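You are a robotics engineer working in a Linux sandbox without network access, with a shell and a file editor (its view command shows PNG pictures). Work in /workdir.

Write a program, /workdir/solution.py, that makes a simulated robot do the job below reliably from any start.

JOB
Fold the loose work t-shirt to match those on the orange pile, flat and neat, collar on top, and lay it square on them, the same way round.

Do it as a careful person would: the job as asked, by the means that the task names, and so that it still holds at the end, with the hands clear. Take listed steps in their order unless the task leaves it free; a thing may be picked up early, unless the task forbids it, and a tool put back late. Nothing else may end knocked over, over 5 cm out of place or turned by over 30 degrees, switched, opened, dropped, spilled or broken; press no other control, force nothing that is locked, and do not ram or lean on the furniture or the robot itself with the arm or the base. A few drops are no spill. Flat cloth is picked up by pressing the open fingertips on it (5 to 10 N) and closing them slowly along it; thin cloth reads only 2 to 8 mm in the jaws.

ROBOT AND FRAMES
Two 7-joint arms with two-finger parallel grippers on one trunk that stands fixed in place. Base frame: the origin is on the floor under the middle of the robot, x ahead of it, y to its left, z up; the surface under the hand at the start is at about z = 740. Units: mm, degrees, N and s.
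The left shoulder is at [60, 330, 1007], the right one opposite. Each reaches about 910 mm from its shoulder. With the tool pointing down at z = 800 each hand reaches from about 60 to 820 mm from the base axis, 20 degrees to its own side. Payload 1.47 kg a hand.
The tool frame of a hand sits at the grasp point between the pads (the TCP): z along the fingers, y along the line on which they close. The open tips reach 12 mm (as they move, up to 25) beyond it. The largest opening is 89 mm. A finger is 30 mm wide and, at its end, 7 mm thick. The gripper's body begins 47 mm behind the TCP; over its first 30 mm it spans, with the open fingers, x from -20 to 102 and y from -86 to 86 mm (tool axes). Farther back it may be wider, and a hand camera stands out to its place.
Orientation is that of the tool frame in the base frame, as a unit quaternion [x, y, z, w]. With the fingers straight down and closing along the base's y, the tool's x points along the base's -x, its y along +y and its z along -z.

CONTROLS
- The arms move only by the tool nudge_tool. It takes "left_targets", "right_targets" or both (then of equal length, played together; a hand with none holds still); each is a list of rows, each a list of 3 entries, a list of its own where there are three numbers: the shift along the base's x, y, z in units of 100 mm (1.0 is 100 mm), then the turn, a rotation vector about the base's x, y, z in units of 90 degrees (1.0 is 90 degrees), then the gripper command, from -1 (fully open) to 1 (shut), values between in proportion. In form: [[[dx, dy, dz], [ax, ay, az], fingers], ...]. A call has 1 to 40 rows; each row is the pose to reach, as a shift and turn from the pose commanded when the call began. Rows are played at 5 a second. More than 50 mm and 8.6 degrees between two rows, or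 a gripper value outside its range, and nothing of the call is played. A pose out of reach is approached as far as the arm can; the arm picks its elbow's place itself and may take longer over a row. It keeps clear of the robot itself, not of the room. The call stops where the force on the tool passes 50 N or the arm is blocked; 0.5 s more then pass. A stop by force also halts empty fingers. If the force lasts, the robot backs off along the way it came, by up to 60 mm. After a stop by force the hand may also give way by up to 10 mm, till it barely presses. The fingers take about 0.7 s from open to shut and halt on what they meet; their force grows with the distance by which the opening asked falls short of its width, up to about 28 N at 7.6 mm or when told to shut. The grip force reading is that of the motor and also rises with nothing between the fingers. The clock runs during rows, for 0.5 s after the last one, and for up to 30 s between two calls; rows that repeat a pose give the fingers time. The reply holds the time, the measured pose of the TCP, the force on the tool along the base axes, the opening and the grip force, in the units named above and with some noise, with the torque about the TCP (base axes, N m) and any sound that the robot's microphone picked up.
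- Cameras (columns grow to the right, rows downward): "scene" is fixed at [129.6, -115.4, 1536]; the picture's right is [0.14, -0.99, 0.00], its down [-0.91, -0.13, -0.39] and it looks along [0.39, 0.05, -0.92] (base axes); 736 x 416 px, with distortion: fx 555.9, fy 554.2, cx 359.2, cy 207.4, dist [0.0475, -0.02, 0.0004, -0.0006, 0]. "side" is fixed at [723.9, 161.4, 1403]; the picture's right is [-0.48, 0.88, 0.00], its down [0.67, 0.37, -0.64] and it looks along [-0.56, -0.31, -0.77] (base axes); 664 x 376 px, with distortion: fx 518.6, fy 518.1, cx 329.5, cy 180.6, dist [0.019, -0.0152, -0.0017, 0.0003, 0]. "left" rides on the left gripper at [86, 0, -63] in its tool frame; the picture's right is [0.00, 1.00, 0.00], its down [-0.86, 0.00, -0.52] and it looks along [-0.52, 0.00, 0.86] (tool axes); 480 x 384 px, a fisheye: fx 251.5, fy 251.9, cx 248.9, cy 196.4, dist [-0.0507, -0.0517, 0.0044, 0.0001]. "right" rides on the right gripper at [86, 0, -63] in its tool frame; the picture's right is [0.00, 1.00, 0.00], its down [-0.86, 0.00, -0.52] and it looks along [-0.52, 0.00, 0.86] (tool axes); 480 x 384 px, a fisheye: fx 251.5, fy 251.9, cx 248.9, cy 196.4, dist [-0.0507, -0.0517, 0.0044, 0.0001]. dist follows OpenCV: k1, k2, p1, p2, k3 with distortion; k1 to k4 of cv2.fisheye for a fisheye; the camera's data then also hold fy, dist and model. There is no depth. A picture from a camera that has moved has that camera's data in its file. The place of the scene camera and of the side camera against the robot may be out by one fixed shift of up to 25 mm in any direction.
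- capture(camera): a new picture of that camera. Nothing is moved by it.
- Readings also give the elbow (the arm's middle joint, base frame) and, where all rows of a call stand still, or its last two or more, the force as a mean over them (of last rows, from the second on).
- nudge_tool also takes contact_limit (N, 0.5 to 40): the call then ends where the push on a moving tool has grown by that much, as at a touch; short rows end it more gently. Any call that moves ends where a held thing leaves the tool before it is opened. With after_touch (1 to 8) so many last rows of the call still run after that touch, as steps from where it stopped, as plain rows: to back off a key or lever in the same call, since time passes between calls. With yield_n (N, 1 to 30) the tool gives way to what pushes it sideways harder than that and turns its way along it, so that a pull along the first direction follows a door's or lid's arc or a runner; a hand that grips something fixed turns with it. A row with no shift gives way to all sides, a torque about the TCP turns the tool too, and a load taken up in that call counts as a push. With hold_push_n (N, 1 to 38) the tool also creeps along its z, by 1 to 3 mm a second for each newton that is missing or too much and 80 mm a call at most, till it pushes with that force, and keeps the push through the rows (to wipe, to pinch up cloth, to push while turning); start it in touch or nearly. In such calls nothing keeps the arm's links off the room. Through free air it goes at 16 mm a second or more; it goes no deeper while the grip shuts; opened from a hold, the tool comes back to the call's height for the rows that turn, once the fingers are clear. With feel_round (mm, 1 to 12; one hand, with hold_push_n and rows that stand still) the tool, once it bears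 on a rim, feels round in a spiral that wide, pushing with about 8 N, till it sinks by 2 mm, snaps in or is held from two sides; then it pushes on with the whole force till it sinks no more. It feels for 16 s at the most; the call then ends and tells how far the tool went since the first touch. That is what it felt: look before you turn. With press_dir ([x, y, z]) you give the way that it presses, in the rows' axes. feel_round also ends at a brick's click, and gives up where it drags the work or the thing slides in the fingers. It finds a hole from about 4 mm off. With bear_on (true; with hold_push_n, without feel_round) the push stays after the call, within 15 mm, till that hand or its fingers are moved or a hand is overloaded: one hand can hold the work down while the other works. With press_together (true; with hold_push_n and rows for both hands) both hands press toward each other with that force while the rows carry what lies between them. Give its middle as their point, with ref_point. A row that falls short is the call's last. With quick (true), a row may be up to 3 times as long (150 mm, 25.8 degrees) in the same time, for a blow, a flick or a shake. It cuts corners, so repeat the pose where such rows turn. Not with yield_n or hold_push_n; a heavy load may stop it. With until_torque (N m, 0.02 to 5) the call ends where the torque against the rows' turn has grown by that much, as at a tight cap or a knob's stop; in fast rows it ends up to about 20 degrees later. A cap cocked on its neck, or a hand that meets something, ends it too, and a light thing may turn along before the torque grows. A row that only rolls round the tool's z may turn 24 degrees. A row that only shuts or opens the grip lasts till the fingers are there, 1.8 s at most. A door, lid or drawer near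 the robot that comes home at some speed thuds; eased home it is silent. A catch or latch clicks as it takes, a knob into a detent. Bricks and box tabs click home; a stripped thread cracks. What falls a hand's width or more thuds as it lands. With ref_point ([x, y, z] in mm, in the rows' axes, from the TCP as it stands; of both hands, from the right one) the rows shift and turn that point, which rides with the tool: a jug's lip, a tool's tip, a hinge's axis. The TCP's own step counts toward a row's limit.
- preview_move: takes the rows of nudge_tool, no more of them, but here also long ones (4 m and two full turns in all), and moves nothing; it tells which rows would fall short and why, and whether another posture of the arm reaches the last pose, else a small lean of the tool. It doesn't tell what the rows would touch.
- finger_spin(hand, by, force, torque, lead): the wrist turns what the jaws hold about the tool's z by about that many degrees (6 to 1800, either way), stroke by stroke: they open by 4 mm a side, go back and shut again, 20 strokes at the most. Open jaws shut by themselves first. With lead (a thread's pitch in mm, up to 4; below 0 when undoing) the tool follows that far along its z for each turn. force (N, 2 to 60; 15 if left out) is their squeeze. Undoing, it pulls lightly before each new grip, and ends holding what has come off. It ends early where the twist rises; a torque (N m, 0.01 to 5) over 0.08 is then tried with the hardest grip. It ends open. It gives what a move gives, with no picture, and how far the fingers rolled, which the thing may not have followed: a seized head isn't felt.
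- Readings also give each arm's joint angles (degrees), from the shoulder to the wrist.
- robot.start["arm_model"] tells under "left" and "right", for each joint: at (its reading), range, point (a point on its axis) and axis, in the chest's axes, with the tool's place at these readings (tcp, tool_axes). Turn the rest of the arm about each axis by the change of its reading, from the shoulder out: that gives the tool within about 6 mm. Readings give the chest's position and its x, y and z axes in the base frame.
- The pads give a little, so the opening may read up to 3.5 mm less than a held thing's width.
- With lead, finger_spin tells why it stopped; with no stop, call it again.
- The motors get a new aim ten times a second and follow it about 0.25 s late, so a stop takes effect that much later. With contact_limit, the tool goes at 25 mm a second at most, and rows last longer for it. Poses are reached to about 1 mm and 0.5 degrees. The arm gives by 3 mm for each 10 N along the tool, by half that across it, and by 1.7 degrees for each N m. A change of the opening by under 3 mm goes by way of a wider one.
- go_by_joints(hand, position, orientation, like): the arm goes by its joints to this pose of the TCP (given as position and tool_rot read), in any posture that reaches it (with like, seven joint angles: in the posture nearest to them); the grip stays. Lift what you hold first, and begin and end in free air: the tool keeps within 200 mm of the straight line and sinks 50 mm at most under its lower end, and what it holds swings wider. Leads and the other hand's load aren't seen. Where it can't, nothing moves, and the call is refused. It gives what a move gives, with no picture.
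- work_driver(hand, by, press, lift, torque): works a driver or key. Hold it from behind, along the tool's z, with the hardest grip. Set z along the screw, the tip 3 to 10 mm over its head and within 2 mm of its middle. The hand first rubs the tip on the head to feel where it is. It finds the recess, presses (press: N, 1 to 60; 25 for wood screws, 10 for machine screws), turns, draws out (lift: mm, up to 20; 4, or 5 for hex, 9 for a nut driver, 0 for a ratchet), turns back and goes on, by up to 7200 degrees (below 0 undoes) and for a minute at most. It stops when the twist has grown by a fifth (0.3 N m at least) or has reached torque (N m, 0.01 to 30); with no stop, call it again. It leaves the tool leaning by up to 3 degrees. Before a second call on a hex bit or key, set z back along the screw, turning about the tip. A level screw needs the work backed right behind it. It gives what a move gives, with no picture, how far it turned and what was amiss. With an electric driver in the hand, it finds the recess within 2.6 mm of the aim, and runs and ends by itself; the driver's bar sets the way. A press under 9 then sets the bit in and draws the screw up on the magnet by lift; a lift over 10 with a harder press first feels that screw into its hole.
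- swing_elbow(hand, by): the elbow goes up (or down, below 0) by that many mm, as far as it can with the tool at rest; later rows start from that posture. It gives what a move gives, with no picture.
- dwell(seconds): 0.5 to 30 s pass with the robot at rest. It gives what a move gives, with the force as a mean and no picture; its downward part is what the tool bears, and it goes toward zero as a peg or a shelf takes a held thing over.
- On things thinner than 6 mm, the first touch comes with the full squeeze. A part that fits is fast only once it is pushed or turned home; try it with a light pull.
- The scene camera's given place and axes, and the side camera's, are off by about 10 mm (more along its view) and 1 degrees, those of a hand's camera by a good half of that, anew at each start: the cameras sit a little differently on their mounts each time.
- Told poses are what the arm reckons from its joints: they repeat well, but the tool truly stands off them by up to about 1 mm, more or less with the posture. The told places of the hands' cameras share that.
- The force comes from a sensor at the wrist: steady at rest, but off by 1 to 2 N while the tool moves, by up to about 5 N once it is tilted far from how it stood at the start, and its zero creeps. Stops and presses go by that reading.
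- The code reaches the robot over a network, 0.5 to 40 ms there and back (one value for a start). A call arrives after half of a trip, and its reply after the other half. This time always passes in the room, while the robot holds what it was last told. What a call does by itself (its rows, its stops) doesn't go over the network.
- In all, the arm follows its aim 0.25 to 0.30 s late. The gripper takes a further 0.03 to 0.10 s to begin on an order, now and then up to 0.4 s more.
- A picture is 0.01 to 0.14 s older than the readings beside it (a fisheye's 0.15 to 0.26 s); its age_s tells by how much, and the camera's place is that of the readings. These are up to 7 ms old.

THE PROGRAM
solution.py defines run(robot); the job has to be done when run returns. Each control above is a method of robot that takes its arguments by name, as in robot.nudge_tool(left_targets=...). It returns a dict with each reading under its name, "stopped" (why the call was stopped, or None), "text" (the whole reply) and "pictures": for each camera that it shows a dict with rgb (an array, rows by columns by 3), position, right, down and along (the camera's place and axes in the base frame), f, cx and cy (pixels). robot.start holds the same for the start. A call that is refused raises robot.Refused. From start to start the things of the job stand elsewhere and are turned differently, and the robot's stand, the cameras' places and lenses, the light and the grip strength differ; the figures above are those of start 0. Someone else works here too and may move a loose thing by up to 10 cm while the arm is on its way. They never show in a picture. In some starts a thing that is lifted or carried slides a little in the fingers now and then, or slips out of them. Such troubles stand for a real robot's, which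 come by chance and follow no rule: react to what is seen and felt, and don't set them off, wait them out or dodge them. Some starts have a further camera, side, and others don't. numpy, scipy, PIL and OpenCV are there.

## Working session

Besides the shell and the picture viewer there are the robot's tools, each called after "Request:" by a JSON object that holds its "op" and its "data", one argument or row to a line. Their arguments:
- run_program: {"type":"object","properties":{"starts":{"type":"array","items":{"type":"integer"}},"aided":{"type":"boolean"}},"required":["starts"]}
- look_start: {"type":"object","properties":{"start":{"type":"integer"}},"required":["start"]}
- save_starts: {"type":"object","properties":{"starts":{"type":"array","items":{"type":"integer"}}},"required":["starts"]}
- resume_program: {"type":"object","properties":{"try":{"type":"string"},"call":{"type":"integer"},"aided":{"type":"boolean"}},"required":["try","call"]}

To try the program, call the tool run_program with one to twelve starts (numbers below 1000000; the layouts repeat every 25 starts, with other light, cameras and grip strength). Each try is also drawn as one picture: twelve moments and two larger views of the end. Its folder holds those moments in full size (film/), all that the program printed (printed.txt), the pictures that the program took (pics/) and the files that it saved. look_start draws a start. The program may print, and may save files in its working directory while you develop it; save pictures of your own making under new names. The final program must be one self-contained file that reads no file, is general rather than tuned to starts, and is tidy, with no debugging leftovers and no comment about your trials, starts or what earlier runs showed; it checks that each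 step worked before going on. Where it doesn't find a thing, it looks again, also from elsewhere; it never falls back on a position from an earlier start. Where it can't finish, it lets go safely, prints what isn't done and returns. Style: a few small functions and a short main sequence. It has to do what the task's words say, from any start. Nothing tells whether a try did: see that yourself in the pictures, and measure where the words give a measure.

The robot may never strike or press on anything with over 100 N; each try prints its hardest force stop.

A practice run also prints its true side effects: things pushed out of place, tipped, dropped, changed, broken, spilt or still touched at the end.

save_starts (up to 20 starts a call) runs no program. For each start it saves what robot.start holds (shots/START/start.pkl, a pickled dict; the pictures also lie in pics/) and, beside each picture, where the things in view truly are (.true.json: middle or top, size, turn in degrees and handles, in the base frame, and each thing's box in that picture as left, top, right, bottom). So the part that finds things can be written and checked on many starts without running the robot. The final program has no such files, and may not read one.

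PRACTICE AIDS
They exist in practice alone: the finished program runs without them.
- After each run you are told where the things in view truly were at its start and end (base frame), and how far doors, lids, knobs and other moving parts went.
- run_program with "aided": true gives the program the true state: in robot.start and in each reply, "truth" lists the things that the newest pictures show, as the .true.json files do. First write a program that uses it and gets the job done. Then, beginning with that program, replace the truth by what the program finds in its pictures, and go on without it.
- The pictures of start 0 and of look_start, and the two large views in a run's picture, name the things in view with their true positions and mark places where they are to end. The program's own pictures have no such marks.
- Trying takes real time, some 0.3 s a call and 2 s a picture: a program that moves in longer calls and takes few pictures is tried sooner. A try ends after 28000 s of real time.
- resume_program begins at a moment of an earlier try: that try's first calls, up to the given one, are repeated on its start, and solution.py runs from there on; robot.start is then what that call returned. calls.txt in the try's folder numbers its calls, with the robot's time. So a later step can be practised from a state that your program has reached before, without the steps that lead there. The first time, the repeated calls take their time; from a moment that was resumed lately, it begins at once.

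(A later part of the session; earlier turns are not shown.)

```bash
cd /workdir; grep -v TRUTH runs/029_start100/log.txt | sed 's/F=\[[^]]*\] //g; s/q=\[[^]]*\]//g' | cut -c1-200; grep -v TRUTH runs/029_start123/log.txt | sed 's/F=\[[^]]*\] //g; s/q=\[[^]]*\]//g' | cut -c1-200 | tail -32
```

```text
#1 go_by find_both/view_from t=3.6 wall=4   | l p=[440, 350, 1095] w=88.7 g=0.1  | r p=[413, -209, 1048] w=88.7 g=0.0 
#2 go_by find_both/view_from t=7.2 wall=8   | l p=[440, 350, 1096] w=88.7 g=0.0  | r p=[410, -280, 1225] w=88.7 g=0.1 
#4 capture right find_both/view_from
#5 go_by calibrate/view_from t=9.9 wall=13   | l p=[440, 350, 1095] w=88.7 g=0.0  | r p=[403, -19, 1224] w=88.7 g=0.1 
#7 capture right calibrate/view_from
#8 go_by calibrate/view_from t=13.0 wall=17   | l p=[440, 350, 1095] w=88.7 g=0.1  | r p=[403, -218, 1224] w=88.7 g=0.1 
#10 capture right calibrate/view_from
#11 go_by calibrate/view_from t=16.4 wall=23   | l p=[440, 350, 1095] w=88.7 g=0.1  | r p=[543, -69, 954] w=88.7 g=0.0 
#13 capture right calibrate/view_from
#14 go_by calibrate/view_from t=21.7 wall=29   | l p=[440, 350, 1095] w=88.7 g=0.0  | r p=[478, -143, 1154] w=88.7 g=0.0 
#16 capture right calibrate/view_from
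GOT calibrate [ 3.6  7.3  1.9 -0.3 -0.3  0.3]
#17 go_by calibrate/view_from t=26.3 wall=36   | l p=[440, 350, 1095] w=88.7 g=0.1  | r p=[440, -350, 1095] w=88.7 g=0.1 
#18 go_by calibrate/view_from t=28.0 wall=38   | l p=[404, 81, 1225] w=88.7 g=0.1  | r p=[440, -350, 1094] w=88.7 g=0.2 
#20 capture left calibrate/view_from
#21 go_by calibrate/view_from t=30.4 wall=43   | l p=[404, 282, 1224] w=88.7 g=0.1  | r p=[440, -350, 1094] w=88.7 g=0.1 
#23 capture left calibrate/view_from
#24 go_by calibrate/view_from t=33.1 wall=47   | l p=[544, 130, 954] w=88.7 g=0.0  | r p=[440, -350, 1094] w=88.7 g=0.2 
#26 capture left calibrate/view_from
#27 go_by calibrate/view_from t=38.3 wall=53   | l p=[478, 205, 1155] w=88.7 g=0.1  | r p=[440, -350, 1094] w=88.7 g=0.0 
#29 capture left calibrate/view_from
GOT calibrate [ 2.9 -0.5  5.5  0.3  0.5 -0.3]
#30 go_by look/view_from t=43.9 wall=60   | l p=[404, 31, 1224] w=88.7 g=0.0  | r p=[440, -350, 1094] w=88.7 g=0.1 
#32 capture left look/view_from
GOT look cloth at [463.  33. 744.] frame [471.7, 28.6, -83.0, 747.9, 336.4]
GOT neck_of frame [662.0, 33.0, 0.0, 0.0, 0.0]
GOT hem_of frame [558.2, 134.1, 20.0, 0.0, 0.0]
#33 go_by turn_over t=47.5 wall=65   | l p=[440, 349, 1095] w=88.7 g=0.2  | r p=[440, -350, 1094] w=88.7 g=0.1 
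#34 go_by turn_over t=50.3 wall=67   | l p=[440, 349, 1095] w=88.7 g=0.0  | r p=[613, -18, 923] w=88.7 g=0.1 
#35 nudge turn_over/pinch t=51.6 wall=70   | l p=[440, 349, 1095] w=88.7 g=0.0  | r p=[614, -19, 863] w=35.7 g=0.1 
#37 capture right turn_over/pinch
#38 nudge turn_over/pinch t=54.0 wall=76   | l p=[440, 349, 1095] w=88.7 g=0.1  | r p=[613, -18, 773] w=35.7 g=0.2 
#39 nudge turn_over/pinch t=66.8 wall=206   | l p=[440, 349, 1095] w=88.7 g=0.1  | r p=[613, -18, 770] w=3.2 g=3.9 
GOT pinch None
#40 nudge turn_over t=70.3 wall=260   | l p=[440, 349, 1095] w=88.7 g=0.0  | r p=[323, -167, 1049] w=3.2 g=4.1 
#41 nudge turn_over/pinch t=74.3 wall=298   | l p=[629, -112, 860] w=36.0 g=0.1  | r p=[323, -167, 1049] w=3.2 g=3.8 
#43 capture left turn_over/pinch
#44 nudge turn_over/pinch t=76.9 wall=324   | l p=[628, -112, 768] w=36.0 g=0.0  | r p=[323, -167, 1049] w=3.2 g=3.6 
#45 nudge turn_over/pinch t=81.0 wall=369   | l p=[630, -114, 768] w=4.1 g=27.8  | r p=[323, -167, 1049] w=3.2 g=3.7 
GOT pinch None
#46 nudge turn_over t=88.1 wall=533   | l p=[806, 407, 1300] w=3.2 g=27.9  | r p=[814, -244, 1302] w=3.2 g=3.4 
#47 nudge turn_over t=94.2 wall=641   | l p=[284, 408, 780] w=2.9 g=27.6  | r p=[286, -231, 782] w=3.5 g=4.7 
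#48 nudge turn_over t=95.4 wall=652   | l p=[284, 408, 780] w=29.9 g=0.1  | r p=[286, -231, 782] w=29.6 g=0.0 
#49 nudge turn_over t=96.9 wall=659   | l p=[284, 408, 850] w=29.9 g=0.2  | r p=[285, -232, 852] w=29.6 g=0.1 
#50 nudge turn_over t=98.2 wall=661   | l p=[315, 408, 980] w=88.7 g=0.0  | r p=[316, -231, 981] w=88.7 g=0.0 
GOT turn_over [515 100 744]
#51 go_by look/view_from t=100.1 wall=662   | l p=[315, 408, 980] w=88.7 g=0.1  | r p=[441, -350, 1095] w=88.7 g=0.0 
#52 go_by look/view_from t=102.2 wall=665   | l p=[445, 100, 1225] w=88.7 g=0.0  | r p=[441, -350, 1095] w=88.7 g=0.1 
#54 capture left look/view_from
GOT look cloth at [520. 104. 744.] frame [470.2, 94.8, -97.6, 719.3, 407.0]
GOT loose_side ['frame [266.1, 96.3, -0.5, 0.0, 0.0]', array([ 632., -246.]), array([778., 274.])]
#55 go_by measure_pile t=105.5 wall=669   | l p=[441, 349, 1095] w=88.7 g=0.0  | r p=[441, -350, 1095] w=88.7 g=0.1 
#56 go_by measure_pile t=107.7 wall=671   | l p=[441, 349, 1095] w=88.7 g=0.1  | r p=[436, -600, 916] w=88.7 g=0.1 
#57 nudge measure_pile t=113.4 wall=676 STOP stopped in row 26 (right hand): the force on the tool changed by as much as was asked; the commanded pose now lies on the row's line, as far along as the t
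#58 nudge measure_pile t=114.9 wall=679   | l p=[441, 349, 1095] w=88.7 g=0.0  | r p=[436, -600, 931] w=88.7 g=0.1 
#59 go_by measure_pile/look/view_from t=116.5 wall=680   | l p=[441, 349, 1095] w=88.7 g=0.1  | r p=[366, -600, 1225] w=88.7 g=0.0 
#61 capture right measure_pile/look/view_from
GOT look cloth at [ 427.  -579.   798.3] frame [424.9, -579.0, 3.9, 351.7, 271.9]
GOT measure_pile cloth at [ 427.  -579.   798.3] frame [424.9, -579.0, 3.9, 351.7, 271.9]
GOT loose_side ['frame [266.1, 96.3, -0.5, 0.0, 0.0]', array([ 632., -246.]), array([778., 274.])]
#62 go_by fold_side t=121.1 wall=686   | l p=[748, 293, 975] w=88.7 g=0.0  | r p=[366, -600, 1225] w=88.7 g=0.0 
#63 go_by fold_side t=123.6 wall=690   | l p=[748, 292, 975] w=88.7 g=0.1  | r p=[629, -223, 976] w=88.7 g=0.1 
#64 nudge fold_side/pinch t=126.0 wall=692   | l p=[751, 292, 865] w=39.7 g=0.1  | r p=[629, -222, 864] w=39.7 g=0.1 
#66 capture left fold_side/pinch
#68 capture right fold_side/pinch
#69 nudge fold_side/pinch t=129.7 wall=702   | l p=[751, 292, 774] w=39.7 g=0.0  | r p=[629, -221, 775] w=39.7 g=0.0 
#70 nudge fold_side/pinch t=138.0 wall=783   | l p=[752, 292, 767] w=3.2 g=11.8  | r p=[630, -222, 767] w=2.9 g=9.4 
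GOT pinch None
#71 nudge fold_side t=142.3 wall=822   | l p=[376, 296, 785] w=2.9 g=11.5  | r p=[488, -221, 785] w=2.9 g=9.2 
#72 nudge fold_side t=143.6 wall=836   | l p=[375, 296, 784] w=36.0 g=0.1  | r p=[488, -221, 785] w=35.7 g=0.0 
#73 nudge fold_side t=145.0 wall=848   | l p=[376, 296, 855] w=36.0 g=0.1  | r p=[488, -221, 854] w=35.7 g=0.0 
#74 nudge fold_side t=147.1 wall=850   | l p=[406, 297, 983] w=88.7 g=0.0  | r p=[519, -221, 985] w=88.7 g=0.0 
GOT fold_side [405.   95.1 748. ]
#75 go_by look/view_from t=149.4 wall=853   | l p=[406, 297, 983] w=88.7 g=0.0  | r p=[440, -350, 1094] w=88.7 g=0.0 
#76 go_by look/view_from t=151.0 wall=855   | l p=[335, 94, 1224] w=88.7 g=0.0  | r p=[440, -350, 1094] w=88.7 g=0.1 
#78 capture left look/view_from
GOT look cloth at [421. 103. 748.] frame [421.2, 102.8, -89.9, 688.0, 277.2]
#79 go_by fold_up/grip_end t=154.2 wall=859   | l p=[626, -145, 965] w=88.7 g=0.0  | r p=[440, -350, 1094] w=88.7 g=0.0 
#80 go_by fold_up/grip_end t=155.7 wall=861   | l p=[625, -145, 964] w=88.7 g=0.0  | r p=[268, -150, 965] w=88.7 g=0.0 
#81 nudge fold_up/grip_end/pinch t=157.9 wall=864   | l p=[518, -234, 864] w=42.0 g=0.0  | r p=[321, -233, 866] w=42.3 g=0.1 
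#83 capture left fold_up/grip_end/pinch
#85 capture right fold_up/grip_end/pinch
#86 nudge fold_up/grip_end/pinch t=162.1 wall=879   | l p=[518, -236, 773] w=42.0 g=0.1  | r p=[320, -233, 774] w=42.3 g=0.1 
#87 nudge fold_up/grip_end/pinch t=165.4 wall=920   | l p=[517, -216, 770] w=3.2 g=27.7  | r p=[321, -213, 769] w=4.9 g=5.6 
GOT pinch None
GOT grip_end frame [422.5, -212.2, -89.9, 688.0, 200.5]
#88 nudge fold_up t=168.0 wall=949   | l p=[520, -224, 999] w=3.2 g=27.4  | r p=[317, -232, 1003] w=2.3 g=28.1 
#89 nudge fold_up t=171.6 wall=986   | l p=[525, 98, 1026] w=3.2 g=27.7  | r p=[318, 96, 1026] w=2.3 g=27.7 
#91 capture left fold_up
#92 nudge fold_up t=176.2 wall=1033   | l p=[525, 262, 800] w=3.2 g=28.4  | r p=[318, 262, 800] w=2.3 g=28.1 
#93 nudge fold_up t=177.6 wall=1047   | l p=[525, 262, 800] w=44.1 g=0.1  | r p=[318, 263, 800] w=43.5 g=0.1 
#94 nudge fold_up t=179.8 wall=1060   | l p=[525, 262, 869] w=44.1 g=0.0  | r p=[318, 262, 869] w=43.5 g=0.1 
#95 nudge fold_up t=182.2 wall=1063   | l p=[555, 262, 1001] w=88.7 g=0.0  | r p=[348, 262, 1000] w=88.7 g=0.0 
GOT fold_up [421.6 145.  755. ]
#96 go_by look/view_from t=185.3 wall=1066   | l p=[555, 263, 1000] w=88.7 g=0.1  | r p=[440, -351, 1095] w=88.7 g=0.2 
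#97 go_by look/view_from t=187.6 wall=1069   | l p=[352, 145, 1224] w=88.7 g=0.1  | r p=[440, -350, 1095] w=88.7 g=0.1 
#99 capture left look/view_from
GOT look cloth at [421. 143. 755.] frame [422.5, 142.6, -89.4, 363.2, 271.1]
#100 go_by look/view_from t=190.2 wall=1074   | l p=[440, 350, 1095] w=88.7 g=0.0  | r p=[440, -350, 1095] w=88.7 g=0.0 
#101 go_by look/view_from t=191.9 wall=1076   | l p=[439, 350, 1094] w=88.7 g=0.1  | r p=[357, -580, 1225] w=88.7 g=0.0 
#103 capture right look/view_from
GOT look cloth at [ 427.  -578.   798.3] frame [425.1, -578.9, 3.7, 351.6, 271.2]
GOT within_reach [ 409.1 -334.4]
#104 go_by slide t=195.9 wall=1082   | l p=[439, 350, 1094] w=88.7 g=0.2  | r p=[442, -765, 928] w=88.7 g=0.1 
#105 nudge slide t=197.2 wall=1083   | l p=[439, 350, 1094] w=88.7 g=0.1  | r p=[440, -766, 858] w=88.7 g=0.1 
#106 nudge slide t=202.3 wall=1089   | l p=[439, 350, 1094] w=88.7 g=0.1  | r p=[442, -765, 758] w=88.7 g=0.1 
#107 nudge slide t=207.1 wall=1108   | l p=[439, 350, 1094] w=88.7 g=0.1  | r p=[422, -491, 758] w=88.7 g=0.1 
#108 nudge slide t=209.4 wall=1111   | l p=[439, 350, 1094] w=88.7 g=0.0  | r p=[425, -516, 928] w=88.7 g=0.1 
#109 go_by slide/look/view_from t=212.6 wall=1114   | l p=[440, 350, 1094] w=88.7 g=0.1  | r p=[341, -334, 1224] w=88.7 g=0.1 
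#111 capture right slide/look/view_from
GOT look cloth at [ 406.  -331.   798.3] frame [404.9, -331.4, 4.9, 350.4, 270.6]
GOT slide cloth at [ 406.  -331.   798.3] frame [404.9, -331.4, 4.9, 350.4, 270.6]
#112 go_by lay_on/grip_end t=216.5 wall=1122   | l p=[630, -37, 966] w=88.7 g=0.1  | r p=[341, -334, 1224] w=88.7 g=0.1 
#113 go_by lay_on/grip_end t=218.4 wall=1124   | l p=[630, -37, 966] w=88.7 g=0.0  | r p=[268, -39, 966] w=88.7 g=0.0 
#114 nudge lay_on/grip_end/pinch t=220.5 wall=1126   | l p=[511, -25, 864] w=48.1 g=0.0  | r p=[338, -25, 864] w=47.6 g=0.1 
#116 capture left lay_on/grip_end/pinch
#118 capture right lay_on/grip_end/pinch
#119 nudge lay_on/grip_end/pinch t=224.2 wall=1139   | l p=[510, -24, 773] w=48.1 g=0.5  | r p=[338, -23, 773] w=48.1 g=0.1 
#120 nudge lay_on/grip_end/pinch t=229.2 wall=1218   | l p=[512, -24, 773] w=7.5 g=21.4  | r p=[339, -22, 774] w=8.1 g=27.9 
GOT pinch None
GOT grip_end frame [425.8, -19.1, -89.4, 363.2, 167.5]
#121 nudge lay_on t=232.7 wall=1281   | l p=[507, 36, 1206] w=7.2 g=19.0  | r p=[336, 27, 1206] w=6.7 g=24.4 
#122 nudge lay_on t=239.1 wall=1361   | l p=[574, -225, 1188] w=6.7 g=19.1  | r p=[591, -404, 1191] w=6.7 g=23.9 
#123 nudge lay_on t=243.4 wall=1421   | l p=[243, -257, 850] w=6.7 g=18.2  | r p=[257, -432, 849] w=6.4 g=23.6 
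#124 nudge lay_on t=244.3 wall=1436   | l p=[234, -258, 849] w=31.6 g=0.1  | r p=[248, -433, 849] w=31.6 g=0.0 
#125 nudge lay_on t=245.7 wall=1450   | l p=[233, -258, 920] w=31.6 g=0.1  | r p=[248, -433, 920] w=31.6 g=0.2 
#126 nudge lay_on t=247.8 wall=1453   | l p=[274, -256, 1050] w=88.7 g=0.0  | r p=[286, -433, 1048] w=88.4 g=0.0 
GOT lay_on [ 406.  -331.   813.3]
#127 go_by look/view_from t=252.0 wall=1458   | l p=[440, 351, 1095] w=88.7 g=0.0  | r p=[286, -433, 1048] w=88.4 g=0.1 
#128 go_by look/view_from t=254.6 wall=1464   | l p=[440, 350, 1095] w=88.7 g=0.0  | r p=[336, -331, 1224] w=88.4 g=0.0 
#130 capture right look/view_from
GOT look cloth at [ 398.  -332.   813.3] frame [399.1, -331.7, 5.2, 379.0, 286.1]
#131 go_by slide t=257.5 wall=1469   | l p=[440, 351, 1095] w=88.7 g=0.0  | r p=[385, -138, 928] w=88.4 g=0.1 
#132 nudge slide t=258.5 wall=1471   | l p=[440, 350, 1095] w=88.7 g=0.1  | r p=[385, -137, 858] w=88.4 g=0.0 
#133 nudge slide t=264.4 wall=1477   | l p=[440, 350, 1095] w=88.7 g=0.0  | r p=[386, -137, 759] w=88.4 g=0.1 
#134 nudge slide t=269.1 wall=1545   | l p=[440, 350, 1095] w=88.7 g=0.0  | r p=[411, -415, 758] w=88.4 g=0.1 
#135 nudge slide t=271.3 wall=1554   | l p=[440, 350, 1095] w=88.7 g=0.0  | r p=[408, -390, 928] w=88.4 g=0.1 
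#136 go_by slide/look/view_from t=273.4 wall=1558   | l p=[440, 350, 1095] w=88.7 g=0.1  | r p=[351, -579, 1224] w=88.4 g=0.1 
#138 capture right slide/look/view_from
GOT look cloth at [ 423.  -571.   813.3] frame [422.8, -570.2, 5.4, 372.2, 285.3]
GOT slide cloth at [ 423.  -571.   813.3] frame [422.8, -570.2, 5.4, 372.2, 285.3]
#42 nudge turn_over/draw_nearer t=69.3 wall=257   | l p=[440, 349, 1096] w=88.7 g=0.1  | r p=[348, -108, 848] w=29.9 g=0.1 
#43 nudge turn_over/draw_nearer t=70.7 wall=259   | l p=[440, 349, 1096] w=88.7 g=0.1  | r p=[378, -108, 977] w=88.7 g=0.0 
GOT turn_over [488.1  42.3 744. ]
#44 go_by look/view_from t=72.3 wall=263   | l p=[440, 349, 1096] w=88.7 g=0.1  | r p=[441, -351, 1096] w=88.7 g=0.1 
#45 go_by look/view_from t=74.8 wall=266   | l p=[419, 43, 1225] w=88.7 g=0.1  | r p=[440, -350, 1096] w=88.7 g=0.0 
#47 capture left look/view_from
#48 go_by look/view_from t=77.2 wall=271   | l p=[428, -128, 1223] w=88.7 g=0.1  | r p=[440, -350, 1096] w=88.7 g=0.2 
#50 capture left look/view_from
GOT look cloth at [ 501. -123.  744.] frame [506.6, -130.2, -85.6, 1067.3, 344.1]
GOT loose_side ['frame [339.4, -187.1, 4.7, 0.0, 0.0]', array([ 672., -650.]), array([708., 110.])]
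RAISED neck_of Missed('the shirt does not lie with its sleeves spread and its collar away from the robot')
RAISED turn_over Missed('the shirt does not lie with its sleeves spread and its collar away from the robot')
#51 nudge  t=79.9 wall=276   | l p=[427, -129, 1223] w=88.7 g=0.2  | r p=[440, -350, 1096] w=88.7 g=0.0 
#52 go_by look/view_from t=80.7 wall=277   | l p=[429, -121, 1224] w=88.7 g=0.0  | r p=[440, -350, 1096] w=88.7 g=0.0 
#54 capture left look/view_from
GOT look cloth at [ 499. -124.  744.] frame [505.8, -130.4, -85.7, 1068.0, 345.0]
GOT loose_side ['frame [338.1, -187.2, 4.5, 0.0, 0.0]', array([ 672., -650.]), array([708., 110.])]
RAISED neck_of Missed('the shirt does not lie with its sleeves spread and its collar away from the robot')
RAISED turn_over Missed('the shirt does not lie with its sleeves spread and its collar away from the robot')
#55 nudge  t=82.6 wall=282   | l p=[430, -120, 1224] w=88.7 g=0.1  | r p=[440, -350, 1096] w=88.7 g=0.0 
#56 go_by look/view_from t=83.3 wall=283   | l p=[428, -122, 1224] w=88.7 g=0.1  | r p=[440, -350, 1096] w=88.7 g=0.0 
#58 capture left look/view_from
GOT look cloth at [ 500. -123.  744.] frame [506.1, -130.0, -85.7, 1067.2, 344.7]
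GOT loose_side ['frame [338.6, -187.1, 4.5, 0.0, 0.0]', array([ 672., -650.]), array([708., 110.])]
RAISED neck_of Missed('the shirt does not lie with its sleeves spread and its collar away from the robot')
RAISED turn_over Missed('the shirt does not lie with its sleeves spread and its collar away from the robot')
#59 nudge  t=85.2 wall=286   | l p=[428, -122, 1224] w=88.7 g=0.1  | r p=[440, -350, 1096] w=88.7 g=0.0 
#60 go_by look/view_from t=86.0 wall=287   | l p=[428, -120, 1224] w=88.7 g=0.0  | r p=[440, -350, 1096] w=88.7 g=0.0 
#62 capture left look/view_from
GOT look cloth at [ 499. -123.  744.] frame [505.6, -130.0, -85.8, 1067.2, 344.7]
GOT loose_side ['frame [338.0, -186.5, 4.5, 0.0, 0.0]', array([ 672., -650.]), array([708., 110.])]
#63 nudge  t=87.9 wall=292   | l p=[428, -120, 1224] w=88.7 g=0.1  | r p=[440, -350, 1096] w=88.7 g=0.0 
```

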